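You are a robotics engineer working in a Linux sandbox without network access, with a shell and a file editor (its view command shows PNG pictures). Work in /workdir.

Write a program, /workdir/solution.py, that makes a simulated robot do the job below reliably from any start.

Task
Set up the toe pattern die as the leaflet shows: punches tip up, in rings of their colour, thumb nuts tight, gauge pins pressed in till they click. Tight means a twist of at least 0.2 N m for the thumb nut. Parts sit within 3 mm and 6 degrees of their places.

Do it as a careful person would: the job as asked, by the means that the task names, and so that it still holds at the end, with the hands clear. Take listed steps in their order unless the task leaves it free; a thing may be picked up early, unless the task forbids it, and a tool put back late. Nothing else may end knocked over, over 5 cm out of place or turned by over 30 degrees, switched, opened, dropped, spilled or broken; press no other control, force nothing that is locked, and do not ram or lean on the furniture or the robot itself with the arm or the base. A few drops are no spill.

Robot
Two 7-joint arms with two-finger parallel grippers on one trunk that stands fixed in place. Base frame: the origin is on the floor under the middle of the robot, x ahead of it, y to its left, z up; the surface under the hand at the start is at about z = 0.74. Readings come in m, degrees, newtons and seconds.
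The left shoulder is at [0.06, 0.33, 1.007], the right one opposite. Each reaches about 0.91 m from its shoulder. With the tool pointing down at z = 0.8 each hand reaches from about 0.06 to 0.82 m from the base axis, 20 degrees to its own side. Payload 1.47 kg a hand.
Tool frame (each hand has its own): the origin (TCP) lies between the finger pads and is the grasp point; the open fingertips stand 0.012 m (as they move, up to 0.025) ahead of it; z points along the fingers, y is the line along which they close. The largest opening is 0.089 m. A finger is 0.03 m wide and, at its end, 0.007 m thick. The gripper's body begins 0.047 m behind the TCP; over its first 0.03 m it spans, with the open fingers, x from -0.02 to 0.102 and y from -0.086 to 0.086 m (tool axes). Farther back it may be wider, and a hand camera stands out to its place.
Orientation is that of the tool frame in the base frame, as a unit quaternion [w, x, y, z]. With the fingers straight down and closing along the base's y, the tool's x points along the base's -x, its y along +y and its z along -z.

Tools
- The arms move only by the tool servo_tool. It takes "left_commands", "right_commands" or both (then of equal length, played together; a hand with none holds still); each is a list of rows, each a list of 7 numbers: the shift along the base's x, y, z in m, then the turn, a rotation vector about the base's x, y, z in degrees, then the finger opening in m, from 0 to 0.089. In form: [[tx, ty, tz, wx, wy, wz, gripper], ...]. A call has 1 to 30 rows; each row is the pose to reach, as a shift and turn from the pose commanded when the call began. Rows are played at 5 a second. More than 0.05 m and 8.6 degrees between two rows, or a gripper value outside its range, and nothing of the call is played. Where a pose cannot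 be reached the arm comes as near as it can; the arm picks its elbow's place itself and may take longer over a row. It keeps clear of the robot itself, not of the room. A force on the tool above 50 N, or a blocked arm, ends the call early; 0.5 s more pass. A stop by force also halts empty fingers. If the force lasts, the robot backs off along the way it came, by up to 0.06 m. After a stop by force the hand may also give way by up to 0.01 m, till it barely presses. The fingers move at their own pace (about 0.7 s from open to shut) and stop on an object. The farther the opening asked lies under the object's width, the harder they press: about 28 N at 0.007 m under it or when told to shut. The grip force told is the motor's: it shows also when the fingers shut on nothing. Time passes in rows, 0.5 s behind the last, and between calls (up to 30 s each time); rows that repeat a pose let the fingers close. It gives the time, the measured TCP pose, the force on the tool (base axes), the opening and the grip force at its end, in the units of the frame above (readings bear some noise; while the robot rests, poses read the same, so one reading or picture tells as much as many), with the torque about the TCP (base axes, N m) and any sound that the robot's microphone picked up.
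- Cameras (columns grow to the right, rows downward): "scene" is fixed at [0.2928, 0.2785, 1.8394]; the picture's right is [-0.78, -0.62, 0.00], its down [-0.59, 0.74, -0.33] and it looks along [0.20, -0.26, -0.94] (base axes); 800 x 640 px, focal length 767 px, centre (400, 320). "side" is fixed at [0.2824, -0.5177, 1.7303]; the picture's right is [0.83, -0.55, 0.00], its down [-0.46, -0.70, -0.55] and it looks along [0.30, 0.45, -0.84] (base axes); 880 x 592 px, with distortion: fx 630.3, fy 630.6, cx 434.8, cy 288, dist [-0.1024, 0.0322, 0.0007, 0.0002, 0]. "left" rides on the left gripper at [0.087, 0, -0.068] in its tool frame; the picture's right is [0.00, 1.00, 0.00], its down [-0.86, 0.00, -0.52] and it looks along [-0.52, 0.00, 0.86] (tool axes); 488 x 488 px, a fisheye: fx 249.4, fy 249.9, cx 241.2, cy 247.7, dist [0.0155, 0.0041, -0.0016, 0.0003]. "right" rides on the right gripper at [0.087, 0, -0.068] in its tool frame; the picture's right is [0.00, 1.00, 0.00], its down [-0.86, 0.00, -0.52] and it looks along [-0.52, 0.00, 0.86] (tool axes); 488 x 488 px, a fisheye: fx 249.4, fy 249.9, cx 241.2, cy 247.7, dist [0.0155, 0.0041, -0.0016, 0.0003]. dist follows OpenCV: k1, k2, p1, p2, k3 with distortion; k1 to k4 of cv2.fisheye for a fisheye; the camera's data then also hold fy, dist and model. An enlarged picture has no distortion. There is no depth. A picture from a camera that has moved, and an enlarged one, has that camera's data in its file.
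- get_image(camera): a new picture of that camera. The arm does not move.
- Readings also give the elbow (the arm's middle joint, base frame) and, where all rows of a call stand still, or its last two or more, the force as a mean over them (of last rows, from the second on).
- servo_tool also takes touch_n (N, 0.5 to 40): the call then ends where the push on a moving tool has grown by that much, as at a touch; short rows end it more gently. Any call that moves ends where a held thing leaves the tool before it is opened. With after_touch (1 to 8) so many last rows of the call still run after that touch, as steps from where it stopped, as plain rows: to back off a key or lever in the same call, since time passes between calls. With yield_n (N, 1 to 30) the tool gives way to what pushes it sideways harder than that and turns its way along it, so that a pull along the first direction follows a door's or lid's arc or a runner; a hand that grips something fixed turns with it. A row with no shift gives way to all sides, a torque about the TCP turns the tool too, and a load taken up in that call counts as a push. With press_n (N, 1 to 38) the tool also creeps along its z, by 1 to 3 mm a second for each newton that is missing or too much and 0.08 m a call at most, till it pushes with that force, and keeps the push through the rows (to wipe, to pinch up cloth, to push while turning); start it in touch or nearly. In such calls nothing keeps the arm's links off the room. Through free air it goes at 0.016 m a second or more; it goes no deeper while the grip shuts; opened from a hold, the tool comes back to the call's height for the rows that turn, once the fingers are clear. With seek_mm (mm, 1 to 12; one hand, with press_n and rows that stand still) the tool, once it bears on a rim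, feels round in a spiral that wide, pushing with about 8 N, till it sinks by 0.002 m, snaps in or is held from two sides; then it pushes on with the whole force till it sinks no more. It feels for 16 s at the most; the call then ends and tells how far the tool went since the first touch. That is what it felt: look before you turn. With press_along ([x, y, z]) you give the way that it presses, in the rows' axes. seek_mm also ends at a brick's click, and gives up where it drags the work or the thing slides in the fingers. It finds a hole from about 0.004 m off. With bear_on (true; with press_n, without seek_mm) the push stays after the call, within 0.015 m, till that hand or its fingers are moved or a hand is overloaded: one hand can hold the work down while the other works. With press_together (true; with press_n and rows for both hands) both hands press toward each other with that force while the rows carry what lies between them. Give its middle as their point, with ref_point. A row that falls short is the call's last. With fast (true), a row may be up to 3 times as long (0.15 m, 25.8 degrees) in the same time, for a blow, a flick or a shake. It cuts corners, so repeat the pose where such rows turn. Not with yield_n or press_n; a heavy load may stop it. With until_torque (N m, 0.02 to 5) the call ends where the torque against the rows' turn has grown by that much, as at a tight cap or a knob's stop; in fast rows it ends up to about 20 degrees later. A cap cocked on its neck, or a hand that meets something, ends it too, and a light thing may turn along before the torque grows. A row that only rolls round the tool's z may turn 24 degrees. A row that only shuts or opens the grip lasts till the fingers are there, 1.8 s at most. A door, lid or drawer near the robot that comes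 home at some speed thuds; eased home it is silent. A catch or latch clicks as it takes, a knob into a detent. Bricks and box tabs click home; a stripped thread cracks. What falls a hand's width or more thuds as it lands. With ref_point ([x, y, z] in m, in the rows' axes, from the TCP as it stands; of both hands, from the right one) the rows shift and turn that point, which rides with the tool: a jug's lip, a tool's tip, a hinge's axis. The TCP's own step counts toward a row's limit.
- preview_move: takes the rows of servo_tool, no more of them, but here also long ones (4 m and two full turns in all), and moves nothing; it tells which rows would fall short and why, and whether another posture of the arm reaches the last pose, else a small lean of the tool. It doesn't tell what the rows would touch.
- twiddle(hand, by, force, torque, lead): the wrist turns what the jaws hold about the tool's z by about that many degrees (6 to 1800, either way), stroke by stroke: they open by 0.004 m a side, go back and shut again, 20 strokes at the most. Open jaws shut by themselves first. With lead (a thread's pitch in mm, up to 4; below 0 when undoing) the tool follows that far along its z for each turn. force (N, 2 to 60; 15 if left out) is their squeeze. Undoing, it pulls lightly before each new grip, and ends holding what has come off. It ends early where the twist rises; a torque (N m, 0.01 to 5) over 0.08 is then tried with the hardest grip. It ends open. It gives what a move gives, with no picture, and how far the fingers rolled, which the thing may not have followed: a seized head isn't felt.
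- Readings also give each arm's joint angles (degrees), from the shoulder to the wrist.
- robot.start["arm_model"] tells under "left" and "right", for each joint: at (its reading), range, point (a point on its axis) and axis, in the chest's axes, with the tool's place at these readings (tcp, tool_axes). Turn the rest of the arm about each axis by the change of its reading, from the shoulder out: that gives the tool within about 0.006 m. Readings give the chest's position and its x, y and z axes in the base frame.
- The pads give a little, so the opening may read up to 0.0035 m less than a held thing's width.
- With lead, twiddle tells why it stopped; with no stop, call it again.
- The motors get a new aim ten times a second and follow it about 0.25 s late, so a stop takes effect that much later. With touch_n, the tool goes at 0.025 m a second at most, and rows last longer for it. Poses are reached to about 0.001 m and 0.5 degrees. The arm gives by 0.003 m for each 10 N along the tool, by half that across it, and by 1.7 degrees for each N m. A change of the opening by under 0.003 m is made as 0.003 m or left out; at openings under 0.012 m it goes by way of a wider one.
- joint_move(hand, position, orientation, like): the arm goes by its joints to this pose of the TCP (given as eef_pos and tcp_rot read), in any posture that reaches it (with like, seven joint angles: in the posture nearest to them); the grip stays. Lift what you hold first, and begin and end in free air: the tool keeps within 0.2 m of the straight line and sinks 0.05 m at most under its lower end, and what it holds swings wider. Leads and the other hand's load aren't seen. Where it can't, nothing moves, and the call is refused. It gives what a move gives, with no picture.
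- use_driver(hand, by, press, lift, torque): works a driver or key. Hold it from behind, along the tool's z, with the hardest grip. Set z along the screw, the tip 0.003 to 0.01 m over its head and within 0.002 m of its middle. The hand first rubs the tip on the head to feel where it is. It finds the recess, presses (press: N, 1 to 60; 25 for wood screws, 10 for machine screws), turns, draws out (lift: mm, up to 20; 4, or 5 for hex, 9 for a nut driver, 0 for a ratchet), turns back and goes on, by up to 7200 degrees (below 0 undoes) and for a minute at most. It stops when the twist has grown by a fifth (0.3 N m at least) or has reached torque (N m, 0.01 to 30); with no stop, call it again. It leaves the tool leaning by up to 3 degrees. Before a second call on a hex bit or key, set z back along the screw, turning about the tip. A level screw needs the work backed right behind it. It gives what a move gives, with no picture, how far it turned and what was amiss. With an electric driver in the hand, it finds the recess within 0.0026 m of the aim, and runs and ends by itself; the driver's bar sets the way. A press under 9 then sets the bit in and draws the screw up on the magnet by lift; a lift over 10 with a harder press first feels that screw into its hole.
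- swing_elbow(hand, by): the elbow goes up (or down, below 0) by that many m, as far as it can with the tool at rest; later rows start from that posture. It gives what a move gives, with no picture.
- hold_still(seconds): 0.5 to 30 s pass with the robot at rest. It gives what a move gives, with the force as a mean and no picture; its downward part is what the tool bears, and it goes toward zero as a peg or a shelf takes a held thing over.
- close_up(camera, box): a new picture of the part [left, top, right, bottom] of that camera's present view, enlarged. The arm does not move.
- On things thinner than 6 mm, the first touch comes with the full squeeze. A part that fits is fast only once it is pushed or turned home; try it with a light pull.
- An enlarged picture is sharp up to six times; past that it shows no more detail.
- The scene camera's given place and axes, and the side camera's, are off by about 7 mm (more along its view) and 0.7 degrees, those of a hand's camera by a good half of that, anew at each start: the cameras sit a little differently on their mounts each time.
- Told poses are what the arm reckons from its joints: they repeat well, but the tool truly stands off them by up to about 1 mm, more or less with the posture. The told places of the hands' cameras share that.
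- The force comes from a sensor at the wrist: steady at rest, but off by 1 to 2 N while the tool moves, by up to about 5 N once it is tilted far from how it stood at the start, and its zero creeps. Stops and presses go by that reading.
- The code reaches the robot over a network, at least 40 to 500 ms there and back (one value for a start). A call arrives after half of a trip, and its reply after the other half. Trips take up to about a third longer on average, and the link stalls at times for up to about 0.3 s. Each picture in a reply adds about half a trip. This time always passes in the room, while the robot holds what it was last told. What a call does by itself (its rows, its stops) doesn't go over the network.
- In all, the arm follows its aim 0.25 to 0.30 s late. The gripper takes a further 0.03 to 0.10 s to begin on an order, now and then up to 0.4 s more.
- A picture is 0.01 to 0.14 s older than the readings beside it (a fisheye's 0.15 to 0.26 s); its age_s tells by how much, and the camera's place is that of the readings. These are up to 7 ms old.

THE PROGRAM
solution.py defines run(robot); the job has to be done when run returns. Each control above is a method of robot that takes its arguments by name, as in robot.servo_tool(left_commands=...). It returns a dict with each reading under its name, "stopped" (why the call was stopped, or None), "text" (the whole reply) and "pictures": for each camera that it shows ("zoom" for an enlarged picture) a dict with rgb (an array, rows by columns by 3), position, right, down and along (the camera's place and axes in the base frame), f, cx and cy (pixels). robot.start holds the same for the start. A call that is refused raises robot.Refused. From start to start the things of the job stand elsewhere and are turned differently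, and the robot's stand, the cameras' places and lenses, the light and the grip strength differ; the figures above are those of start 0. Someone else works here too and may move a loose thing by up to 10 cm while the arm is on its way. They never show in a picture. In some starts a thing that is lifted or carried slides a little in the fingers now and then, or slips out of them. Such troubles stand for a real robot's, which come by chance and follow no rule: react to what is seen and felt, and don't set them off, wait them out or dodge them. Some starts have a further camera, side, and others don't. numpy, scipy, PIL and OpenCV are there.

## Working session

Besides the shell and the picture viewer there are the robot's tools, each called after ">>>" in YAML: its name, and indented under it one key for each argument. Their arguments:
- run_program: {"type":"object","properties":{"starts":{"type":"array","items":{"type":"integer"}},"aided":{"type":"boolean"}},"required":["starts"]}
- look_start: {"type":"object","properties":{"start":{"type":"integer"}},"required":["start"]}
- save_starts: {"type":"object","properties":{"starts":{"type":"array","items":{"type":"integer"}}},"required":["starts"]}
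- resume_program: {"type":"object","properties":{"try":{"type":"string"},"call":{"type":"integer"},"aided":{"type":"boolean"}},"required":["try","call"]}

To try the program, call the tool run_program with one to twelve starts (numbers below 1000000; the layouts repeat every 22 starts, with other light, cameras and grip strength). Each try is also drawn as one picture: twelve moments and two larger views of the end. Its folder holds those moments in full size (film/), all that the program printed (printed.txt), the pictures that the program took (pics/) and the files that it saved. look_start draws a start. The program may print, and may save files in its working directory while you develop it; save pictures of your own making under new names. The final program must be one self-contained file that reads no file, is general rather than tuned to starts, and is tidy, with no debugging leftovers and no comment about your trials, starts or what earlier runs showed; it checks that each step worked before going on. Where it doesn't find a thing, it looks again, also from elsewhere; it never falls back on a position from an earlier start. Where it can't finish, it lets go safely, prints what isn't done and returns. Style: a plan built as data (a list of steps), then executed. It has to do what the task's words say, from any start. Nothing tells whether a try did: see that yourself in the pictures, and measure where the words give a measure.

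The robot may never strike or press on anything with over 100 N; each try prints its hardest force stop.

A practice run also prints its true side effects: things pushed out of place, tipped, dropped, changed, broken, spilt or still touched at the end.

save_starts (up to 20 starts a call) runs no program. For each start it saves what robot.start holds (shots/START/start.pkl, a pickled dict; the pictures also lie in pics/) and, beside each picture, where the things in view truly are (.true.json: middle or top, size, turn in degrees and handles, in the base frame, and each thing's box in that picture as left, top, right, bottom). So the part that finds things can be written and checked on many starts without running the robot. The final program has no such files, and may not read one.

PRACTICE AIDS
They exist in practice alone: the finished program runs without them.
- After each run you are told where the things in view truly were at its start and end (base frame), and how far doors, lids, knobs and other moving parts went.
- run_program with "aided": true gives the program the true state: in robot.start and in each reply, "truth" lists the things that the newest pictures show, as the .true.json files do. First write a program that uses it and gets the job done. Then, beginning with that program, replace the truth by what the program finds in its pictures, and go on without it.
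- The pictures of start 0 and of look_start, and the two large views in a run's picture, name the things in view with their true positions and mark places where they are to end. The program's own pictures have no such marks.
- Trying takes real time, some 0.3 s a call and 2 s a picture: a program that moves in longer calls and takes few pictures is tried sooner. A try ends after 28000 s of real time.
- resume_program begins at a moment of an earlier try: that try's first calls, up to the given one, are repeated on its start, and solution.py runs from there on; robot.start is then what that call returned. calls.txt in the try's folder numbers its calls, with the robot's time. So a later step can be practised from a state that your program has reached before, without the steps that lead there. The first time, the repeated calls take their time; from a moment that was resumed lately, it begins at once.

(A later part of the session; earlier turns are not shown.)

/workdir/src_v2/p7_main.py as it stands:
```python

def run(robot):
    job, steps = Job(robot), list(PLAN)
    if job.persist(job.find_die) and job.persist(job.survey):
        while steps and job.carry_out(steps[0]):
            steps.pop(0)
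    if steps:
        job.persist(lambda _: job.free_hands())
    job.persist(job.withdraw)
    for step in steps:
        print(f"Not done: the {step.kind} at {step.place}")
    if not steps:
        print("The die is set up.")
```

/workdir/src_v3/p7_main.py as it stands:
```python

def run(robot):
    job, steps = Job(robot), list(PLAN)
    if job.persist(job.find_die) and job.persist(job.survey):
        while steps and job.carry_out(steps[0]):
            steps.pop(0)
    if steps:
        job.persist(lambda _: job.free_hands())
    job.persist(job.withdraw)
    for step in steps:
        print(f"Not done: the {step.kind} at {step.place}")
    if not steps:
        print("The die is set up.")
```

```bash
cd /workdir; cat src/p4_bench.py src/p4_search.py
```

```text
# ---------------------------------------------------------------- what is on the bench

BERTH = 6


class Thing:
    """A thing on the bench. Doubt is how far its pose may be off; step is the one for which it was set in place."""

    def __init__(self, kind, pose, doubt=0.0, astray=False):
        self.kind, self.pose, self.doubt, self.astray = kind, pose, doubt, astray
        self.step, self.fast = None, False

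    @property
    def shape(self):
        return SHAPES[self.kind]

    @property
    def centre(self):
        return apply(self.pose, (0, 0, self.shape.height / 2))


@lru_cache(maxsize=None)
def hand_points(gap):
    """Points on the gripper, and the berth that each is given."""
    points = np.vstack([box_points(low, high, 3 if high[2] > -5 else 12) for low, high in hand_boxes(gap)])
    return points, BERTH * ramp(-points[:, 2], 0, 50)


@lru_cache(maxsize=None)
def surface_points(kind):
    shape = SHAPES[kind]
    if isinstance(shape, Slab):
        return box_points(shape.low, shape.high, 1.4)
    return np.vstack([circle(0, 0, z, radius, 64)[0] for start, end in zip(shape.corners, shape.corners[1:])
                      for z, radius in np.linspace(start, end, 2 + int(np.linalg.norm(end - start)))])


def levelled(pose, z):
    return at(*pose[:2, 3], z, yaw_of(pose))


class Bench:
    """The things as they were last seen, and the looks that find them. The bench's bounds count from the die."""

    LEFT_WALL, RIGHT_END, BACK_WALL = 595, -600, 355

    def __init__(self, things=()):
        self.things, self.holes = list(things), set()
        self.tried, self.mirages = [], []

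    def all(self, *kinds):
        return [thing for thing in self.things if thing.kind in kinds]

    def one(self, kind):
        return next(iter(self.all(kind)), None)

    def loose(self, *kinds):
        return [thing for thing in self.all(*kinds) if not thing.step]

    def lacks(self, *kinds):
        return any(len(self.all(kind)) < max(1, sum(step.kind == kind for step in PLAN)) for kind in kinds)

    def forget(self, things):
        self.things = [thing for thing in self.things if thing not in things]

    def dismiss(self, thing):
        """Forgets a part that was not there, and doubts later sightings of it at that place."""
        self.forget([thing])
        self.mirages.append(thing.centre)

    def middle(self):
        """The die's place (x, y); till it is found, the rightmost place that it may have."""
        return self.one("die").pose[:2, 3] if self.one("die") else np.array([640, -120])

    def lies_on(self, thing, kind):
        under = self.one(kind)
        return bool(under) and (abs(apply(inverse(under.pose), thing.pose[:3, 3])[:2]) < under.shape.high[:2]).all()

    def in_block(self, thing):
        return thing.kind in STANDING_IN_BLOCK and self.lies_on(thing, "block") and thing.pose[2, 3] < TABLE + 10

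    # ---- room

    def relief(self):
        """The height of the bench, with all on it but the leaflet, in each cell."""
        heights = np.full(BENCH.shape[:2], TABLE, np.float32)
        for thing in self.things:
            if thing.kind != "leaflet":
                points = apply(thing.pose, surface_points(thing.kind))
                np.maximum.at(heights, cell_of(points), points[:, 2])
        return heights

    def room(self, points, berth, skip, plenty):
        """The least room round the points, as far as it lies between none and plenty."""
        least, (x, y, z) = plenty, points.T.copy()
        for thing in self.things:
            if least > 0 and thing not in skip:
                low, high = thing.shape.low, thing.shape.high
                middle = apply(thing.pose, (low + high) / 2)
                half = abs(thing.pose[:3, :3]) @ (high - low) / 2 + least + BERTH + thing.doubt
                near = (z < middle[2] + half[2]) & (abs(x - middle[0]) < half[0]) & (abs(y - middle[1]) < half[1])
                if near.any():
                    distances = thing.shape.distance(apply(inverse(thing.pose), points[near])) - berth[near]
                    least = min(least, distances.min() - thing.doubt)
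        return least

    def clearance(self, tool, gap, skip=(), plenty=3):
        """The least room round the gripper, as far as it lies between none and plenty."""
        points, berth = hand_points(round(gap))
        points = apply(tool, points)
        walls = self.middle() + (self.BACK_WALL, self.LEFT_WALL) - (points[:, 0].max(), points[:, 1].max())
        return self.room(points, berth, skip, min(plenty, *walls, (points[:, 2] - TABLE - berth).min()))

    # ---- looking

    def screened(self, view, thing):
        """The view, told of the other things that may hide this one."""
        others = [(other.pose, other.shape.low, other.shape.high) for other in self.things
                  if other is not thing and other.kind not in ("leaflet", "lug")]
        return View(view.picture, inverse(view.told) @ view.pose, view.screens + others)

    def close_view(self, arm, thing, margin):
        return self.screened(arm.zoom(thing.shape, thing.pose, margin), thing)

    def measure(self, arm, thing, doubts, *searches):
        return fit([self.close_view(arm, thing, 6 + max(searches[0][:3]))], thing.shape, thing.pose, doubts, *searches)

    def free_cells(self, *kinds):
        """The cells of the top view that lie on the bench, in front of the leaflet and off things of these kinds."""
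        x, y = np.moveaxis(BENCH - self.middle(), -1, 0)
        free = (y < self.LEFT_WALL) & (y > self.RIGHT_END) & (x < self.BACK_WALL)
        for thing in self.all("leaflet", *kinds):
            local = apply(inverse(thing.pose), np.dstack([BENCH, np.full(x.shape, TABLE)]))[..., :2]
            free &= ~((local > thing.shape.low[:2]) & (local < thing.shape.high[:2])).all(-1)
        return free

    def find_slab(self, kind, hue, heights, views, allowed):
        """Adds the likeliest slab of that kind and hue, lying at one of the heights."""
        shape, fits = SHAPES[kind], []
        for z in heights:
            for guess in TopView(views, z + shape.height).slabs(shape, hue, z, allowed):
                found = fit([nearest_view(views, guess)], shape, guess, (10, 10, 1, 0.3, 0.3, 5), (10, 10, 0, 0, 0, 5))
                fits.append((found.support, levelled(found.pose, z)))
        support, pose = max(fits, key=lambda pair: pair[0], default=(0, None))
        if support > 0.35:
            self.things.append(Thing(kind, pose, 2))

    def find_leaflet(self, views):
        fits = [fit([view], SHAPES["leaflet"], self.one("die").pose @ at(145), (30, 30, 1, 0.5, 1, 6),
                    (55, 70, 0, 0, 0, 12)) for view in views]
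        best = max(fits, key=lambda found: found.support * found.shown)
        if best.support > 0.5:
            self.forget(self.all("leaflet"))
            self.things.append(Thing("leaflet", levelled(best.pose, TABLE), 6))

    def find_plates(self, views):
        for kind, hue in PLATES.items():
            if not self.one(kind):
                self.find_slab(kind, hue, (TABLE + 20, TABLE), views, self.free_cells("die", "block"))
        if self.one("backing plate") and not self.one("rack"):
            rack = levelled(self.one("backing plate").pose, TABLE)
            self.things += [Thing("rack", rack), Thing("rail", rack @ at(0, 67)), Thing("rail", rack @ at(0, -67))]

    def find_rings(self, arms, views):
        """Finds the springs and nuts from where the hands are."""
        allowed, spots = self.free_cells("block", "punch holder", *LYING_LOOSE), []
        for view in views:
            spots += [spot for spot in TopView([view], TABLE + 12).spots("yellow", allowed)
                      if all(np.linalg.norm(spot - other) > 15 for other in spots)]
        for spot in spots:
            guess = at(*spot, TABLE)
            arm = arms[views.index(nearest_view(views, guess))]
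            view = self.screened(arm.zoom(SHAPES["thumb nut"], guess, 14), None)
            fits = {kind: fit([view], SHAPES[kind], guess, (10, 10, 0.5, 0.3, 0.3, 0), (14, 14, 0, 0, 0, 0))
                    for kind in LYING_LOOSE}
            kind = max(fits, key=lambda kind: fits[kind].support)
            if fits[kind].support > 0.5 and all(apart(other.pose, fits[kind].pose) > 15
                                                for other in self.all(*LYING_LOOSE)):
                self.things.append(Thing(kind, levelled(fits[kind].pose, TABLE), 1.5))

    def follow_block(self, arm):
        """Measures the block anew and moves what stands in it along. Gives the picture."""
        block = self.one("block")
        view = arm.zoom(Slab(120, 200, 65), block.pose, 8)
        found = fit([view], block.shape, block.pose, (5, 5, 0.5, 0.2, 0.2, 3), (8, 8, 0, 0, 0, 3))
        if found.support < 0.5:
            raise Setback("the block is not where it was")
        change = levelled(found.pose, found.pose[2, 3]) @ inverse(block.pose)
        for thing in [thing for thing in self.things if self.lies_on(thing, "block")]:
            thing.pose, thing.doubt = change @ thing.pose, 0.5
        return view

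    def stock_block(self, arm):
        """Tells what stands in each hole of the block, from where the hand is."""
        view, block = self.follow_block(arm), self.one("block")
        wood = np.median(view.colours(apply(block.pose, [(x + 12, y + 14, 18) for x, y in SLOTS])), axis=0)
        screened, sightings = self.screened(view, None), []
        for foot in self.vacant([block.pose @ at(*slot, SLOT_FLOOR) for slot in SLOTS], STANDING_IN_BLOCK):
            head, body = (np.median(view.colours(apply(foot, line((0, 0, low), (0, 0, high), 9)[0])), axis=0) / wood
                          for low, high in ((48, 58), (22, 32)))
            if head[1] > 1.8 * head[0]:
                kind = "gauge pin"
            elif body.max() < 0.3:
                kind = "medium punch"
            elif body[2] < 0.45 * body[0]:
                kind = "large punch"
            else:
                kind = "small punch"
            found = fit([screened], SHAPES[kind], foot, (1, 1, 0.3, 1, 1, 0), (1.5, 1.5, 0, 0, 0, 0))
            sightings.append((found.support, Thing(kind, foot, 0.5)))
        for support, thing in sorted(sightings, key=lambda pair: -pair[0]):
            if support > 0.4 and self.lacks(thing.kind):
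                self.things.append(thing)

    def beat(self, place):
        """Places (x, y) from which to search the whole bench: those near the given one first, and again at the end."""
        grid = place + 1.8 * SEARCH * np.array(list(product(range(-9, 10), repeat=2)))
        x, y = (grid - self.middle()).T
        grid = grid[(grid[:, 0] > 200) & (x < 220) & (y < self.LEFT_WALL + 20) & (y > self.RIGHT_END - 20)]
        places = sorted(grid, key=lambda other: np.linalg.norm(other - place))
        return places + [other + 20 for other in places[:9]]

    def vacant(self, poses, kinds):
        return [pose for pose in poses if all(apart(pose, at(*other.centre)) > 8 for other in self.all(*kinds))]

    def sockets(self, kind):
        """The poses in free holes or on studs into which a part of that kind may have fallen."""
        die, block, handling = self.one("die").pose @ STUD_LINE, self.one("block"), HANDLING[kind]
        heights = np.arange(handling.seat, (handling.mouth if handling.push else handling.rest) + 1, 2)
        places = PATTERN if kind in RINGS else [step.place for step in PLAN if step.kind == kind]
        poses = [die @ at(*place, z) for place, z in product(places, heights)]
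        if kind not in STANDING_IN_BLOCK:
            return self.vacant(poses, [kind])
        return self.vacant(poses + [block.pose @ at(*slot, SLOT_FLOOR) for slot in SLOTS if block], STANDING_IN_BLOCK)

    def sightings(self, kind, views, guesses):
        """What the views make of guesses at where a lost part is, the clearest first, as (clarity, thing)."""
        shape, views, rated = SHAPES[kind], [self.screened(view, None) for view in views], []
        alike = [other for other in self.all(*HANDLING) if type(other.shape) is type(shape)]
        for guess in guesses:
            thing = Thing(kind, settled(shape, views, guess), 1, astray=True)
            if all(other.shape.distance(apply(inverse(other.pose), thing.centre)) > 0 for other in alike):
                doubts = sum(np.linalg.norm(thing.centre - mirage) < 4 for mirage in self.mirages)
                rated.append((np.mean([clarity(view, shape, thing.pose) for view in views]) - 0.06 * doubts, thing))
        return sorted(rated, key=lambda pair: -pair[0])

    def leads(self, kind, views, place):
        """The few likeliest sightings of a lost part round a place (x, y)."""
        relief = cv2.dilate(self.relief(), np.ones((5, 5) if kind in PLATES else (1, 1)))
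        guesses = [pose for way in ways_to_rest(kind) for pose in likely_poses(SHAPES[kind], way, views, place, relief)]
        guesses += [pose for pose in self.sockets(kind) if apart(pose, at(*place)) < SEARCH]
        leads = []
        for score, thing in self.sightings(kind, views, guesses):
            if score > 0.18 and all(np.linalg.norm(thing.centre - lead.centre) > 6 for lead in leads):
                leads.append(thing)
        return leads[:3]


def nearest_view(views, pose):
    return min(views, key=lambda view: apart(view.pose, pose) - 300 * view.sees(pose[None, :3, 3])[0])



# ---------------------------------------------------------------- finding a part that fell

SEARCH = 76

# A way to rest: a stance at any of some yaws, the tilts that uneven ground may add, and how finely it is sought.
Way = namedtuple("Way", "stance yaws tilts spacing")


def ways_to_rest(kind):
    def both_ways(*angles):
        return (0, *angles, *np.negative(angles))

    if kind in PLATES:
        return [Way(UPRIGHT, range(0, 180, 3), list(product(both_ways(3, 6, 9, 12, 16, 22), both_ways(8, 16, 24))), 4)]
    tilts = both_ways(4, 10, 17, 25, 33) if kind in STANDING_IN_BLOCK else [0]
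    return [Way(UPRIGHT, [0], [(0, 0)], 1), Way(LYING, range(0, 360, 10), list(product([0], tilts)), 2),
            *[Way(FLIPPED, [0], [(0, 0)], 1)] * (kind == "thumb nut")]


def resting_poses(shape, yaw, way, places, relief):
    """For each place (x, y), the pose with the shape's middle there and as low as the relief lets it sink."""
    turns = np.array([at(yaw=yaw) @ motion((0, 0, 0, *tilt, 0)) @ tipped(way.stance) @ at(z=-shape.height / 2) for tilt in way.tilts])
    bearings = np.array([apply(turn, shape.bearings) for turn in turns], np.float32)
    ground = relief[cell_of(places[:, None] + bearings[0, :, :2])]
    heights = np.array([(ground - points[:, 2]).max(1) for points in bearings])
    lowest = (heights.T + 0.02 * abs(np.array(way.tilts)).sum(1)).argmin(1)
    poses = turns[lowest]
    poses[:, :3, 3] += np.column_stack([places, heights[lowest, np.arange(len(places))]])
    return poses


def edge_scores(view, grain, shape, poses):
    """How well the outline at each of some poses, which are much alike, lies along edges."""
    middle = poses[len(poses) // 2]
    points, tangents = shape.outline(apply(inverse(middle), view.pose[:3, 3]))
    points, tangents = (a[::1 + len(a) // 70] for a in (points, tangents))
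    _, normals = view.trace(apply(middle, points), tangents @ middle[:3, :3].T)
    local = (inverse(view.pose) @ poses).astype(np.float32)
    pixels = view.pixels(points.astype(np.float32) @ local[:, :3, :3].transpose(0, 2, 1) + local[:, None, :3, 3])
    return alignment(grain, pixels, normals).mean(1)


def likely_poses(shape, way, views, place, relief):
    """The poses near the place in which the shape may best rest in that way, going by the edges in the views."""
    offsets = np.stack(np.mgrid[-SEARCH:SEARCH + 1:way.spacing, -SEARCH:SEARCH + 1:way.spacing], -1)
    blurs = [0.25 * way.spacing / view.pixel_size(np.r_[place, TABLE]) for view in views]
    grains = [np.pad(cv2.GaussianBlur(view.grain, None, blur)[1:-1, 1:-1], ((1, 1), (1, 1), (0, 0)))
              for view, blur in zip(views, blurs)]
    rated = []
    for yaw in way.yaws:
        poses = resting_poses(shape, yaw, way, place + offsets.reshape(-1, 2), relief).reshape(*offsets.shape[:2], 4, 4)
        patch, score = 17 if len(way.yaws) == 1 else 39, 0
        for view, grain in zip(views, grains):
            scores = np.zeros(offsets.shape[:2], np.float32)
            for row, column in product(range(0, len(scores), patch), repeat=2):
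                part = np.s_[row:row + patch, column:column + patch]
                scores[part].flat = edge_scores(view, grain, shape, poses[part].reshape(-1, 4, 4))
            score = score + scores + 2 * cv2.dilate(scores, np.ones((3, 3)))
        peaks = score == cv2.dilate(score, np.ones((9, 9)))
        rated += [(score[peaks][k], poses[peaks][k]) for k in np.argsort(-score[peaks])[:6]]
    return [pose for _, pose in sorted(rated, key=lambda pair: -pair[0])[:6 if len(way.yaws) == 1 else 14]]


def settled(shape, views, guess):
    """A guessed pose made to fit the views. A part that rests level keeps its height."""
    if isinstance(shape, Slab):
        return fit(views, shape, guess, (3, 3, 4, 4, 5, 5), (4, 4, 0, 0, 0, 2), (0, 0, 4, 3, 8, 0)).pose
    slanted, turns = abs(tilt_of(guess) - stance_of(guess)) > 2, stance_of(guess) == LYING
    return fit(views, shape, guess, (3, 3, 0.1 + 4 * slanted, 0, 0.2 + 5 * slanted, 5 * turns), (2, 2, 0, 0, 0, 6 * turns)).pose


def both_ends(thing):
    """The thing's pose and, where it lies on its side, that pose turned end for end."""
    other_way = thing.pose @ motion((0, 0, thing.shape.height, 180, 0, 0))
    return [thing.pose, other_way] if stance_of(thing.pose) == LYING else [thing.pose]
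```

```bash
cd /workdir; cat src/p5_planner.py
```

```text
# ---------------------------------------------------------------- choosing how to hold and set a part

# A goal is a place for a part: its resting poses there, all as good as each other; how high over them the part may
# be let go and where it starts to go in; the thing that the place is measured from; the step that it completes.
Goal = namedtuple("Goal", "poses drop mouth guide step", defaults=[0, None, None])
Grip = namedtuple("Grip", "style cost gap tool")
Grasp = namedtuple("Grasp", "cost arm thing grip opening")
Setting = namedtuple("Setting", "cost pose drop")
LOOK_HEIGHT, HOVER = 45, 22
LEANS = (0, 2, 4, *range(7, 56, 4), -2, -4, *range(-7, -36, -4))


def open_gap(width):
    return width + (16 if width > 10 else 12)


def release_gap(width):
    return width + (8 if width > 10 else 5)


def headings(kind):
    return (-90, 90) if kind in PLATES else range(0, 360, 15)


def turned_round(kind, pose):
    """The poses in which a part looks as it does in this one."""
    return np.array([pose @ at(yaw=heading - headings(kind)[0]) for heading in headings(kind)])


def grips_from_above(kind, bite):
    """Ways (cost, gap, tool pose) to hold a part that stands at the origin."""
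    shape = SHAPES[kind]
    depths = {bite: 0} if bite < shape.height - 1.2 else {bite: 0, shape.height - 1.2: bite - shape.height + 1.2}
    depths.update({bite - 5: 15} if kind in STANDING_IN_BLOCK else {})
    for lean, depth, offset in product(LEANS, depths, (0,) if kind in PLATES else (0, -5, 5)):
        tips = tool_pose((0, 0, shape.height - depth), 0, lean)
        yield (abs(offset) / 5 + depths[depth], shape.width,
               tips @ at(np.clip(lean / 4, -11, 11) + offset, 0, -finger_length(shape.width)))
    if kind == "punch holder":
        # Held across two opposite edges, it stays level in a hand that reaches farther by leaning sideways.
        across, roll = np.hypot(shape.width, shape.height), np.degrees(np.arctan2(shape.height, shape.width))
        for side in (-1, 1):
            yield 10, across, tool_pose((0, 0, shape.height / 2), 0, 0, side * roll) @ at(z=6 - finger_length(across))


def grips_lying(shape):
    """Ways (cost, gap, tool pose) to hold a round part whose axis lies along x: by its waist, or by its two ends."""
    low, high = shape.waist
    waist = np.outer(np.arange(low, high, 0.25), (1, 0, 0))
    for heading, lean, x in product((0, 180), (-30, -25, -20, 0, 15, 30), np.arange(low - 10, high + 10, 2)):
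        depth = min(shape.radius - 1.3, 9) - 12 * abs(np.sin(np.radians(lean)))
        tips = tool_pose((x, 0, -depth), heading, lean)
        along, _, beyond = apply(inverse(tips), waist).T
        held = waist[(abs(along) < 12) & (beyond < 0), 0]
        if len(held) >= 20:
            yield (60 / np.ptp(held) + abs(held.mean() - (low + high) / 2) / 4, shape.width,
                   tips @ at(z=-finger_length(shape.width)))
    for heading, y in product((-90, 90), (0, -5, 5, -9, 9)):
        tips = tool_pose((shape.height / 2, y, -2.2), heading)
        yield 15 + abs(y) / 2, shape.height, tips @ at(z=-finger_length(shape.height))


@lru_cache(maxsize=None)
def grips(kind, stance):
    """The ways to hold a part in that stance, as tool poses in its own frame. Those of one style differ only in heading."""
    shape, bite = SHAPES[kind], HANDLING[kind].bite
    if stance == LYING:
        styles, frames = grips_lying(shape), [tipped(-LYING)]
    elif stance == FLIPPED:
        styles, frames = grips_from_above(kind, bite + 2), turned_round(kind, at(z=shape.height) @ tipped(FLIPPED))
    else:
        styles, frames = grips_from_above(kind, bite), [at(yaw=heading) for heading in headings(kind)]
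    return [Grip((stance, style), cost, gap, frame @ tool) for style, (cost, gap, tool) in enumerate(styles) for frame in frames]


class Planner:
    """Chooses grasps and places on the bench as it is at the moment."""

    def __init__(self, bench, arms):
        self.bench, self.arms, self.openings = bench, arms, {}

    def without(self, thing):
        return Planner(Bench(other for other in self.bench.things if other is not thing), self.arms)

    def strain(self, arm, tools, lift):
        """How awkward each tool pose is for the arm, there and lifted; infinite where it is out of the arm's range.

        Poses like those already tried in this step count as awkward, so that a new attempt goes another way.
        """
        spare = np.minimum(arm.spare_reach(tools), arm.spare_reach(tools, lift))
        winding, tilt = arm.winding(tools), 180 - tilt_of(tools)
        able = ((spare > 0) & (tilt < 73) & (winding < np.minimum(160, 300 - 3.2 * tilt))
                & (tools[:, 2, 0] > -0.6) & (abs(tools[:, 2, 1]) < 0.45)
                & (arm.outward * (tools[:, 1, 3] - self.bench.middle()[1]) > -190))
        repeats = sum((abs(tools - tried) < (0.3, 0.3, 0.3, 12)).all((1, 2)) for tried in self.bench.tried)
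        return np.where(able, tilt / 4 + winding / 40 + np.maximum(12 - spare, 0) / 2 + 3 * repeats, np.inf)

    def setting(self, arm, thing, hold, gap, goal, budget=np.inf):
        """The best way to set a part, held so, on the goal; None where the hand has no room or reach."""
        tools = goal.poses @ inverse(hold)
        costs, best = self.strain(arm, tools, goal.mouth + HOVER), None
        if goal.step:
            costs[tilt_of(tools) < 180 - 36] = np.inf
        for k in np.argsort(costs):
            for drop in np.linspace(0, goal.drop, 1 + int(np.ceil(goal.drop / 3))):
                if costs[k] + drop / 2 >= budget:
                    break
                room = self.bench.clearance(raised(tools[k], drop), release_gap(gap), [thing])
                room = self.bench.clearance(raised(tools[k], drop), gap, [thing], room)
                cost = costs[k] + drop / 2 + 3 * max(0, 2.5 - room)
                if room > 0.8 and cost < budget:
                    best, budget = Setting(cost, goal.poses[k], drop), cost
        return best

    def opening(self, thing, grip):
        """How far to open the fingers on the way to a grip, and what the lack of room costs: infinite where there is none."""
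        tool = thing.pose @ grip.tool
        shut = self.bench.clearance(tool, grip.gap, [thing])
        for opening, cost in ((open_gap(grip.gap), 0), (release_gap(grip.gap), 12)):
            room = self.bench.clearance(tool, opening, [thing], shut)
            room = self.bench.clearance(raised(tool, 25), opening, [thing], room)
            if room > 0.5:
                return opening, cost + 3 * max(0, 2.5 - room)
        return None, np.inf

    def grasp(self, things, goal=None):
        """The best grasp on one of the things that also lets it be set on the goal; None where there is none."""
        ways = []
        for thing, arm in product(things, self.arms):
            choice = [grip for grip in grips(thing.kind, stance_of(thing.pose))
                      if grip.gap == thing.shape.width or not (goal and goal.step)]
            costs = self.strain(arm, thing.pose @ np.array([grip.tool for grip in choice]), LOOK_HEIGHT)
            costs += apart(thing.pose, at(*arm.shoulder)) / 200
            ways += [(cost + grip.cost, arm, thing, grip) for cost, grip in zip(costs, choice) if cost < np.inf]
        best, budget, settings = None, np.inf, {}
        for cost, arm, thing, grip in sorted(ways, key=lambda way: way[0]):
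            if cost + settings.get((arm, grip.style), 0) >= budget:
                continue
            if (thing, id(grip)) not in self.openings:
                self.openings[thing, id(grip)] = self.opening(thing, grip)
            opening, tightness = self.openings[thing, id(grip)]
            if goal and opening and (arm, grip.style) not in settings:
                setting = self.setting(arm, thing, inverse(grip.tool), grip.gap, goal, budget - cost)
                settings[arm, grip.style] = setting.cost if setting else np.inf
            cost += tightness + settings.get((arm, grip.style), 0)
            if cost < budget:
                best, budget = Grasp(cost, arm, thing, grip, opening), cost
        return best

    def roomiest(self, thing, poses, under=()):
        """Of the poses, a few that lie apart, within easy reach and with the most room round the thing."""
        points, chosen = box_points(thing.shape.low, thing.shape.high, 10), []
        rooms = [self.bench.room(apply(pose, points), np.zeros(len(points)), [thing, *under], 40) for pose in poses]
        handy = at(500, self.bench.middle()[1])
        for room, pose in sorted(zip(rooms, poses), key=lambda pair: apart(pair[1], handy) / 20 - pair[0]):
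            if room > 12 and len(chosen) < 4 and all(apart(pose, other) > 55 for other in chosen):
                chosen.append(pose)
        return chosen

    def bare_spots(self, thing):
        return self.roomiest(thing, [at(x, self.bench.middle()[1] + y, TABLE)
                                     for x, y in product(range(410, 640, 30), range(-150, 151, 30))])

    def stands(self, thing):
        """Goals at which the thing can stand for a while: in the block or on the rack, else on the bare bench."""
        block, rack, goals = self.bench.one("block"), self.bench.one("rack"), []
        if block and thing.kind in STANDING_IN_BLOCK:
            holes = [block.pose @ at(*slot, SLOT_FLOOR) for slot in self.bench.holes]
            goals = [Goal(turned_round(thing.kind, pose), 6, 13, block) for pose in self.roomiest(thing, holes, [block])]
        on_rails = [rack.pose @ at(z=20)] if rack and thing.kind in PLATES else []
        poses = self.roomiest(thing, on_rails, self.bench.all("rack", "rail")) + self.bare_spots(thing)
        return goals + [Goal(turned_round(thing.kind, pose), 3) for pose in poses]

    def beds(self, thing):
        """Goals at which a round thing can lie on its side on the bare bench."""
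        if thing.kind in PLATES:
            return []
        lying = at(z=thing.shape.radius) @ tipped(LYING) @ at(z=-thing.shape.height / 2)
        return [Goal(turned_round(thing.kind, spot @ at(yaw=yaw) @ lying), 3)
                for spot, yaw in product(self.bare_spots(thing), (0, 90, -90, 180))]

    def detour(self, thing, goal):
        """A grasp and a stopover that bring the thing nearer to the goal: stood up, or laid where it can be stood up."""
        stands, later = self.stands(thing), self.without(thing)
        stopovers = [(stand, [goal]) for stand in stands]
        if stance_of(thing.pose) != UPRIGHT:
            stopovers += [(bed, stands) for bed in self.beds(thing)]
        for stopover, onward in stopovers:
            grasp, moved = self.grasp([thing], stopover), Thing(thing.kind, stopover.poses[0])
            if grasp and any(later.grasp([moved], place) for place in onward):
                return grasp, stopover
        return None

    def clearing(self, thing):
        """A grasp and a stopover that take a neighbour out of the fingers' way to the thing."""
        covered, centre = any(plate.step for plate in self.bench.all("stripper plate")), at(*thing.centre)
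        near = [other for other in self.bench.all(*STANDING_IN_BLOCK, *LYING_LOOSE)
                if other is not thing and not (covered and other.step) and apart(other.pose, centre) < 60]
        for other in sorted(near, key=lambda other: (not self.without(other).grasp([thing]), apart(other.pose, centre))):
            for stand in self.stands(other):
                grasp = self.grasp([other], stand)
                if grasp:
                    return grasp, stand
        return None

    def move(self, things, goal):
        """A grasp and where it takes its part: to the goal if it can, else to a stopover."""
        grasp = self.grasp(things, goal)
        if grasp:
            return grasp, goal
        for thing in things:
            move = self.detour(thing, goal) or thing.astray and self.clearing(thing)
            if move:
                return move
        raise Setback(f"the hands cannot get at the {things[0].kind}")


def best_approach(arms, thing, depth, gap):
    """An arm and the most upright tool pose that brings the fingertips to that depth under the middle of a part's top."""
    point = thing.pose[:3, 3] + (0, 0, thing.shape.height - depth)
    for lean in range(45):
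        # Fingers that push while they lean do it with their lowest edge.
        tips = at(0 if gap else min(3 * lean, 10), 0, -finger_length(gap))
        tools = {arm: tool_pose(point, arm.bearing(thing.pose), lean) @ tips for arm in arms}
        arm = max(arms, key=lambda arm: arm.spare_reach(tools[arm]))
        if arm.spare_reach(tools[arm], 8) > (4 if gap else 10):
            return arm, tools[arm]
    raise Setback(f"the {thing.kind} is out of reach")
```

```bash
cd /workdir; cat src/p6_job.py src/p7_main.py
```

```text
# ---------------------------------------------------------------- the job

class Job:
    CRUISE = TABLE + 108
    VIEWPOINTS = [(0, 0, 0), (100, -90, -30), (-40, -130, 20), (110, 50, -20)]
    TAPS = [(0, 0), (-1, 0), (1, 0), (0, 1), (0, -1), (-2, 0), (2, 0)]
    ATTEMPTS = 12

    def __init__(self, robot):
        self.robot = robot
        self.arms = [Arm(robot, "left"), Arm(robot, "right")]
        self.bench, self.last = Bench(), None
        self.turns = cycle((10, -35, 45, -10))

    def planner(self):
        return Planner(self.bench, self.arms)

    # ---- getting about

    def lifted(self, arm, tool):
        """The tool pose, raised till the empty hand passes over everything on the bench."""
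        lowest = apply(tool, hand_points(round(arm.gap))[0])[:, 2].min()
        return arm.drawn_in(raised(tool, max(0, self.CRUISE - lowest)))

    def skimming(self, arm, route):
        """The route at a finger's breadth over what lies under the hand and its load, which so has not far to fall."""
        ground = cv2.dilate(self.bench.relief(), np.ones((9, 9))) + 20
        load = apply(arm.hold, box_points(arm.load.shape.low, arm.load.shape.high, 6))
        points = np.vstack([hand_points(round(arm.gap))[0], load])
        heights = [pose[2, 3] + (ground[cell_of(apply(pose, points))] - apply(pose, points)[:, 2]).max() for pose in route]
        return [arm.drawn_in(raised(pose, z - pose[2, 3])) for pose, z in zip(route, maximum_filter1d(heights, 3))]

    def cross(self, arm, goal, opening=None):
        """Up, across and down to the goal, drawing back on the way where the leaflet is too near."""
        gap, stride = arm.gap if opening is None else opening, 16 if arm.load else 45
        start, end = (arm.aimed, goal) if arm.load else (self.lifted(arm, arm.aimed), self.lifted(arm, goal))
        skip = [thing for thing in self.bench.things if thing.kind != "leaflet"]
        if not np.allclose(start, arm.aimed, atol=1):
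            arm.move(start, stride=stride, rest=0)
        for back in (0, 50, 100, 150):
            middle = [shifted(start, (-back, 0, 0)), shifted(end, (-back, 0, 0))] if back else []
            route = arm.route([*middle, end], stride - 3)
            if arm.load:
                route = self.skimming(arm, [start, *route])
            if min(self.bench.clearance(pose, gap, skip) for pose in route) > 0:
                break
        arm.mind_posture(route, self.bench.middle()[1] + Bench.LEFT_WALL - 30)
        arm.move(*route, goal, opening=opening, stride=stride)

    def park(self, arm, viewpoint=(0, 0, 0)):
        """Takes the hand out of the other's way, to where its camera overlooks the bench."""
        middle = self.bench.middle()[1] if self.bench.one("die") else -10
        place = np.array((490, middle + 270, 1040) if arm.side == "left" else (460, middle - 320, 1040))
        tool = tool_pose(place + np.multiply(viewpoint, (1, arm.outward, 1)), 0, 30)
        if not np.allclose(tool, arm.aimed, atol=5):
            self.cross(arm, tool, None if arm.load else 89)

    def travel(self, arm, goal, opening=None):
        for other in self.arms:
            if other is not arm:
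                self.park(other)
        self.cross(arm, goal, opening)

    def back_off(self, arm):
        """Takes the push off the hand, loosens empty fingers and draws the hand straight up."""
        if arm.force[2] > 10:
            arm.move(raised(arm.pose, 3), rest=0)
        if not arm.load:
            arm.grip(min(arm.gap + 5, 89))
        arm.unlock_elbow()
        if arm.pose[2, 3] < self.CRUISE + 25:
            arm.move(arm.drawn_in(raised(arm.aimed, LOOK_HEIGHT)), stride=10)

    # ---- looking

    def overlook(self, attempt):
        """Whole pictures of the bench from both hands; each attempt looks from elsewhere."""
        for arm in self.arms:
            self.park(arm, self.VIEWPOINTS[attempt % len(self.VIEWPOINTS)])
        return [arm.look() for arm in self.arms]

    def look_round(self, place, size, turn):
        """Two enlarged pictures of a square of the bench round a place (x, y), from opposite sides."""
        spot, views = at(*place, TABLE), []
        arm = min(self.arms, key=lambda arm: apart(spot, at(*arm.shoulder)))
        headings = arm.bearing(spot) + turn + np.array([-90, 90])
        for heading in sorted(headings, key=lambda heading: abs(heading - arm.aim[3])):
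            tool = arm.drawn_in(tool_pose((*place, TABLE + 160), heading))
            while self.bench.clearance(tool, 89, plenty=10) < 10:
                tool = shifted(tool, 0.05 * (arm.shoulder - tool[:3, 3]))
            self.travel(arm, tool, 89)
            views.append(arm.zoom(Slab(size, size, 55), spot, 0))
        return views

    def calibrate(self, arm):
        """Finds how the hand's camera truly sits, from views of the die with the wrist turned."""
        die = self.bench.one("die")
        bearing = arm.bearing(die.pose)
        above = arm.drawn_in(tool_pose(die.pose[:3, 3] + (-20, 0, 185), 0))[:3, 3]
        poses = [tool_pose(above, bearing + turn) for turn in (-100, 0, 100)]
        views = []
        for tool in poses + [tool_pose(above + (-60, 0, 10), bearing, 20)]:
            self.travel(arm, tool, 89)
            views.append(arm.zoom(die.shape, die.pose, 22))
        correction, pose, good = calibration(views, die.shape, die.pose)
        if good < 3:
            raise Setback(f"the {arm.side} camera did not see the die well")
        arm.correction, die.pose, die.doubt = correction, levelled(pose, TABLE), 0.0

    def find_die(self, attempt):
        bench = self.bench
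        bench.things = []
        bench.find_slab("die", "blue", [TABLE], self.overlook(attempt), True)
        if not bench.one("die"):
            raise Setback("the die is not in sight")
        for arm in self.arms:
            self.calibrate(arm)
        die = bench.one("die").pose
        bench.things += [Thing("stud", die @ STUD_LINE @ at(*place)) for place in STUDS]
        bench.things += [Thing("lug", die @ at(-7.5, y), 1) for y in (-138, 138)]

    def survey(self, attempt):
        """Finds anew the things laid out on the bench, and looks from elsewhere while something is missing."""
        bench = self.bench
        bench.forget([thing for thing in bench.loose("block", *HANDLING) if not thing.astray])
        for viewpoint in range(attempt, attempt + 3):
            views = self.overlook(viewpoint)
            bench.find_leaflet(views)
            if not bench.one("block"):
                bench.find_slab("block", "wood", [TABLE], views, bench.free_cells("die", "rack"))
            bench.find_plates(views)
            bench.find_rings(self.arms, views)
            if not bench.lacks("leaflet", "block", *PLATES, *LYING_LOOSE):
                break
        block, arm = bench.one("block"), self.arms[1]
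        if block:
            self.travel(arm, arm.drawn_in(block.pose @ tool_pose((5, 0, 150), 0)), 89)
            bench.stock_block(arm)

    def search(self, kind, places):
        """Looks for a lost part round the places in turn, and at each lead from two more sides. Tells whether it is found."""
        bench, length = self.bench, np.ptp([SHAPES[kind].low, SHAPES[kind].high], axis=0).max()
        for place in places:
            turn = next(self.turns)
            for lead in bench.leads(kind, self.look_round(place, 125 + 0.7 * length, turn), place):
                views = self.look_round(lead.centre[:2], 15 + length, turn - np.copysign(50, turn))
                for score, thing in bench.sightings(kind, views, both_ends(lead))[:1]:
                    if score > 0.24:
                        bench.things.append(thing)
                        return True
        return False

    def examine(self, arm, thing, kinds, doubts, *searches):
        """Measures a part as the best fitting of the kinds, from other sides too where need be."""
        here, centre, self.last = arm.aimed, at(*thing.centre), thing
        for turn in (0, 40, -40):
            if turn:
                self.travel(arm, self.lifted(arm, centre @ at(yaw=turn) @ inverse(centre) @ here))
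            view = self.bench.close_view(arm, thing, 6 + max(searches[0][:3]))
            fits = {kind: fit([view], SHAPES[kind], thing.pose, doubts, *searches) for kind in kinds}
            kind = max(fits, key=lambda kind: fits[kind].support)
            if fits[kind].support > 0.55 or thing.astray and clarity(view, SHAPES[kind], fits[kind].pose) > 0.25:
                thing.kind, thing.pose, thing.doubt = kind, fits[kind].pose, 0.3
                return
        self.bench.dismiss(thing)
        raise Setback(f"the {thing.kind} is not where it should be")

    # ---- taking a part

    def take(self, grasp):
        """Looks closely at the part and grips it. Tells whether it did; it doesn't where the look calls for a new choice."""
        bench, (_, arm, thing, grip, opening) = self.bench, grasp
        kind, expected, lying = thing.kind, thing.pose, stance_of(thing.pose) == LYING
        self.travel(arm, raised(expected @ grip.tool, LOOK_HEIGHT), open_gap(grip.gap))
        if bench.in_block(thing):
            bench.follow_block(arm)
            self.examine(arm, thing, RINGS if kind in RINGS else [kind], (1, 1, 0.3, 0.5, 0.5, 0), (3.5, 3.5, 0, 0, 0, 0))
            bench.holes.add(min(SLOTS, key=lambda slot: apart(bench.one("block").pose @ at(*slot), thing.pose)))
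        else:
            turn, span = 4 if kind in PLATES else 9 * lying, 5 if thing.astray else 11
            self.examine(arm, thing, [kind], (5, 5, 0.3, 0.2 * (not lying), 0.2, turn), (span, span, 0, 0, 0, turn))
        if thing.kind != kind or apart(thing.pose, expected) > 5:
            return False
        tool = thing.pose @ grip.tool
        bench.tried.append(tool)
        arm.move(raised(tool, LOOK_HEIGHT), raised(tool, 22), opening=opening, rest=0)
        # A thin part on its side is only held where the fingers come right down to what it lies on.
        flat = lying and kind in RINGS
        if not arm.feel(raised(tool, -2.5 * flat), 5, stride=2.5 if flat else 5):
            if arm.pose[2, 3] - tool[2, 3] > 1.5:
                raise Setback(f"the fingers met something beside the {kind}")
            arm.move(raised(arm.aimed, 0.6), rest=0)
        arm.grip(0)
        if abs(arm.gap + 1 - grip.gap) > 3:
            bench.dismiss(thing)
            raise Setback(f"the fingers missed the {kind}")
        arm.load, arm.hold, thing.step = thing, inverse(arm.pose) @ thing.pose, None
        arm.hold[1, 3] -= apply(arm.hold, (0, 0, thing.shape.height / 2))[1]
        bench.forget([thing])
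        arm.move(raised(arm.aimed, 22), stride=8, rest=0)
        return True

    # ---- putting it down

    def measure_load(self, arm):
        """Finds how the part lies in the fingers."""
        thing = arm.load
        if thing.kind in PLATES:
            turn, thing.pose = np.eye(4), arm.pose @ arm.hold
            found = self.bench.measure(arm, thing, (1, 3, 2, 3, 0.7, 0.7), (0, 6, 6, 6, 0, 0), (2, 0, 0, 0, 0, 1))
        else:
            turn = at(yaw=np.degrees(np.arctan2(arm.hold[1, 0], -arm.hold[1, 1])))
            thing.pose = arm.pose @ arm.hold @ turn
            found = self.bench.measure(arm, thing, (0.7, 1, 2.5, 1, 4, 0), (0, 2.5, 12, 0, 0, 0), (0, 0, 0, 2, 14, 0))
        if found.support > 0.55:
            # One view tells depth poorly, so a part that has not clearly slid keeps its height.
            pose, ray = found.pose, found.pose[:3, 3] - arm.eye[:3, 3]
            slide = pose[2, 3] - thing.pose[2, 3]
            if thing.kind in STANDING_IN_BLOCK and abs(slide) < 2:
                pose = shifted(pose, -ray * slide / ray[2])
            arm.hold = inverse(arm.pose) @ pose @ inverse(turn)

    def sight(self, arm, goal, pose):
        """Where a pose that belongs to the goal lies, going by a look at the goal's guide from the hand."""
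        if not goal.guide:
            return pose
        self.bench.things.append(arm.load)
        found = self.bench.measure(arm, goal.guide, (2, 2, 0.5, 0.2, 0.2, 1), (2.5, 2.5, 0, 0, 0, 0))
        self.bench.forget([arm.load])
        return found.pose @ inverse(goal.guide.pose) @ pose if found.support > 0.5 else pose

    def let_down(self, arm, goal, target, drop):
        """Lowers the part to drop over the target, tapping round for the way in. Tells whether it got deep enough."""
        def tool(height, offset):
            return shifted(target, apply(at(yaw=heading_of(arm.pose)), (*offset, height))) @ inverse(arm.hold)

        if not arm.feel(tool(goal.mouth + 4, (0, 0)), 6, stride=5):
            raise Setback(f"something is in the way of the {arm.load.kind}")
        for offset in self.TAPS:
            arm.move(tool(goal.mouth + 3, offset), stride=10)
            arm.feel(tool(drop, offset), 5)
            if (arm.pose @ arm.hold)[2, 3] - target[2, 3] < goal.drop + 1.5 or not goal.guide:
                return True
        return False

    def put(self, arm, goal):
        """Sets the held part on the goal, lets go and sees that it rests there."""
        thing, lying = arm.load, stance_of(goal.poses[0]) == LYING
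        for _ in range(3):
            setting = self.planner().setting(arm, thing, arm.hold, arm.gap, goal)
            if not setting:
                raise Setback(f"the hand has no room to set the {thing.kind} down")
            self.bench.tried.append(setting.pose @ inverse(arm.hold))
            self.travel(arm, raised(setting.pose, goal.mouth + HOVER) @ inverse(arm.hold))
            if not lying:
                self.measure_load(arm)
            target = self.sight(arm, goal, setting.pose)
            if self.let_down(arm, goal, target, setting.drop):
                break
        else:
            raise Setback(f"the {thing.kind} does not go in")
        push = HANDLING[thing.kind].push if goal.step else 0
        thing.fast = push > 0 and arm.push(arm.hold[:3, 3], target[:3, 3] + (0, 0, setting.drop - 2), push)
        arm.load, thing.pose, thing.astray = None, goal.poses[0] if lying else setting.pose, not goal.guide
        arm.grip(release_gap(arm.gap))
        arm.move(arm.drawn_in(raised(arm.aimed, LOOK_HEIGHT)))
        self.bench.things.append(thing)
        if goal.guide:
            self.confirm(arm, thing, setting.pose, goal.mouth, goal.mouth if push else 2)

    def confirm(self, arm, thing, pose, leeway, slack=2):
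        """Sees that the part is at the pose. It is sought up to leeway higher, and passes up to slack."""
        thing.pose, plate = pose, thing.kind in PLATES
        self.examine(arm, thing, [thing.kind], (0.7, 0.7, 4, 1, 1, 0.7 * plate), (2, 2, min(leeway, 14), 0, 0, 0))
        if thing.pose[2, 3] - pose[2, 3] > slack:
            thing.astray = True
            raise Setback(f"the {thing.kind} stands too high")
        thing.pose, thing.doubt = pose, 0.0

    # ---- the steps

    def seat(self, step, height):
        return self.bench.one("die").pose @ STUD_LINE @ at(*step.place, height)

    def bring(self, step):
        """Brings a part to rest at the step's place, one that has gone astray before any other. Gives the part."""
        bench, handling = self.bench, HANDLING[step.kind]
        rest = self.seat(step, handling.rest)
        goal = Goal(turned_round(step.kind, rest), handling.drop - handling.rest, handling.mouth - handling.rest,
                    bench.one(handling.guide), step)
        for _ in range(12):
            things = bench.loose(step.kind)
            if not things:
                self.last = Thing(step.kind, rest)
                raise Setback(f"no {step.kind} is in sight")
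            for thing in things:
                sunk = thing.pose[2, 3] - rest[2, 3] < (goal.mouth if handling.push else 2)
                if sunk and apart(thing.pose, rest) < 2 and tilt_of(thing.pose) < 4:
                    thing.pose, thing.doubt = levelled(rest, thing.pose[2, 3]), 0.0
                    return thing
            grasp, place = self.planner().move([thing for thing in things if thing.astray] or things, goal)
            if self.take(grasp):
                self.put(grasp.arm, place)
                if place is goal:
                    return grasp.thing
        raise Setback(f"the {step.kind} could not be brought to its place")

    def stand_over(self, thing, depth, gap):
        """Brings the best placed hand over a part on the die, and gives the arm and the tool's pose at the part."""
        arm, tool = best_approach(self.arms, thing, depth, gap)
        self.travel(arm, arm.drawn_in(raised(tool, LOOK_HEIGHT)), open_gap(thing.shape.width))
        expected, top = thing.pose, (0, 0, thing.shape.height)
        self.examine(arm, thing, [thing.kind], (0.7, 0.7, 4, 1, 1, 0), (2, 2, 11, 0, 0, 0))
        return arm, shifted(tool, apply(thing.pose, top) - apply(expected, top))

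    def screw_tight(self, nut, seat):
        arm, tool = self.stand_over(nut, 13, nut.shape.width)
        arm.move(raised(tool, 16))
        if not arm.feel(tool, 5):
            raise Setback("the fingers met something beside the thumb nut")
        if not any(arm.screw(1800, TWIST) >= TIGHT for _ in range(6)):
            raise Setback("the thumb nut does not come tight")
        arm.move(arm.drawn_in(raised(arm.aimed, LOOK_HEIGHT)))
        self.confirm(arm, nut, seat, 9)

    def press_home(self, pin, seat):
        """Pushes on the head of a pin that has not yet clicked, with shut fingers."""
        arm, tool = self.stand_over(pin, 0, 0)
        head, proud = apply(pin.pose, (0, 0, pin.shape.height)), pin.pose[2, 3] - seat[2, 3]
        arm.move(raised(tool, 10), opening=0, rest=4)
        clicked = arm.push(apply(inverse(tool), head), head - (0, 0, proud + 5), 34)
        arm.move(arm.drawn_in(raised(arm.aimed, LOOK_HEIGHT)))
        self.confirm(arm, pin, seat, 11)
        if not clicked and proud > 1:
            raise Setback("the gauge pin did not click")

    def do(self, step):
        thing = next((thing for thing in self.bench.things if thing.step is step), None) or self.bring(step)
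        thing.step, thing.astray = step, False
        if step.finish and not thing.fast:
            getattr(self, step.finish)(thing, self.seat(step, HANDLING[step.kind].seat))
        thing.fast = True

    def steps_left(self):
        return [step for step in PLAN if not any(thing.step is step and thing.fast for thing in self.bench.things)]

    # ---- setbacks

    def free_hands(self):
        """Draws the hands back and puts down what they hold."""
        for arm in sorted(self.arms, key=lambda arm: arm.pose[2, 3]):
            self.back_off(arm)
            if arm.load:
                planner = self.planner()
                goals = [goal for goal in planner.stands(arm.load) + planner.beds(arm.load)
                         if planner.setting(arm, arm.load, arm.hold, arm.gap, goal)]
                if not goals:
                    raise Setback(f"there is no place to put the {arm.load.kind} down")
                self.put(arm, goals[0])

    def take_stock(self, attempt):
        """Surveys the bench anew. A lost part is sought where it was last before that, and farther and farther round after."""
        lost = self.last if self.last and self.bench.lacks(self.last.kind) else None
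        if not (lost and self.search(lost.kind, [lost.centre[:2]])):
            self.survey(attempt)
            if lost and self.bench.lacks(lost.kind) and not self.search(lost.kind, self.bench.beat(lost.centre[:2])):
                raise Impasse(f"the {lost.kind} cannot be found")

    def persist(self, action):
        """Runs action(attempt) till it meets no setback."""
        for attempt in range(self.ATTEMPTS):
            try:
                if attempt:
                    self.free_hands()
                return action(attempt)
            except (Setback, self.robot.Refused) as setback:
                print("Setback:", setback)
        raise Impasse("new attempts do not help")

    def carry_out(self, step):
        def action(attempt):
            if attempt:
                self.take_stock(attempt - 1)
            self.do(step)

        self.bench.tried = []
        self.persist(action)

    def withdraw(self, attempt):
        """Parks the hands. A part for which no better place turns up is lowered till it touches, and let go."""
        for arm in self.arms:
            if arm.load:
                arm.feel(raised(arm.aimed, -130), 5)
                arm.load = None
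                arm.grip(release_gap(arm.gap))
        for arm in sorted(self.arms, key=lambda arm: arm.pose[2, 3]):
            self.park(arm)


def run(robot):
    job = Job(robot)
    try:
        job.persist(job.find_die)
        job.persist(job.survey)
        while job.steps_left():
            job.carry_out(job.steps_left()[0])
    except Impasse as impasse:
        print("Giving up:", impasse)
        with suppress(Impasse):
            job.persist(lambda _: job.free_hands())
    with suppress(Impasse):
        job.persist(job.withdraw)
    for step in job.steps_left():
        print(f"Not done: the {step.kind} at {step.place}")
    if not job.steps_left():
        print("The die is set up.")
```

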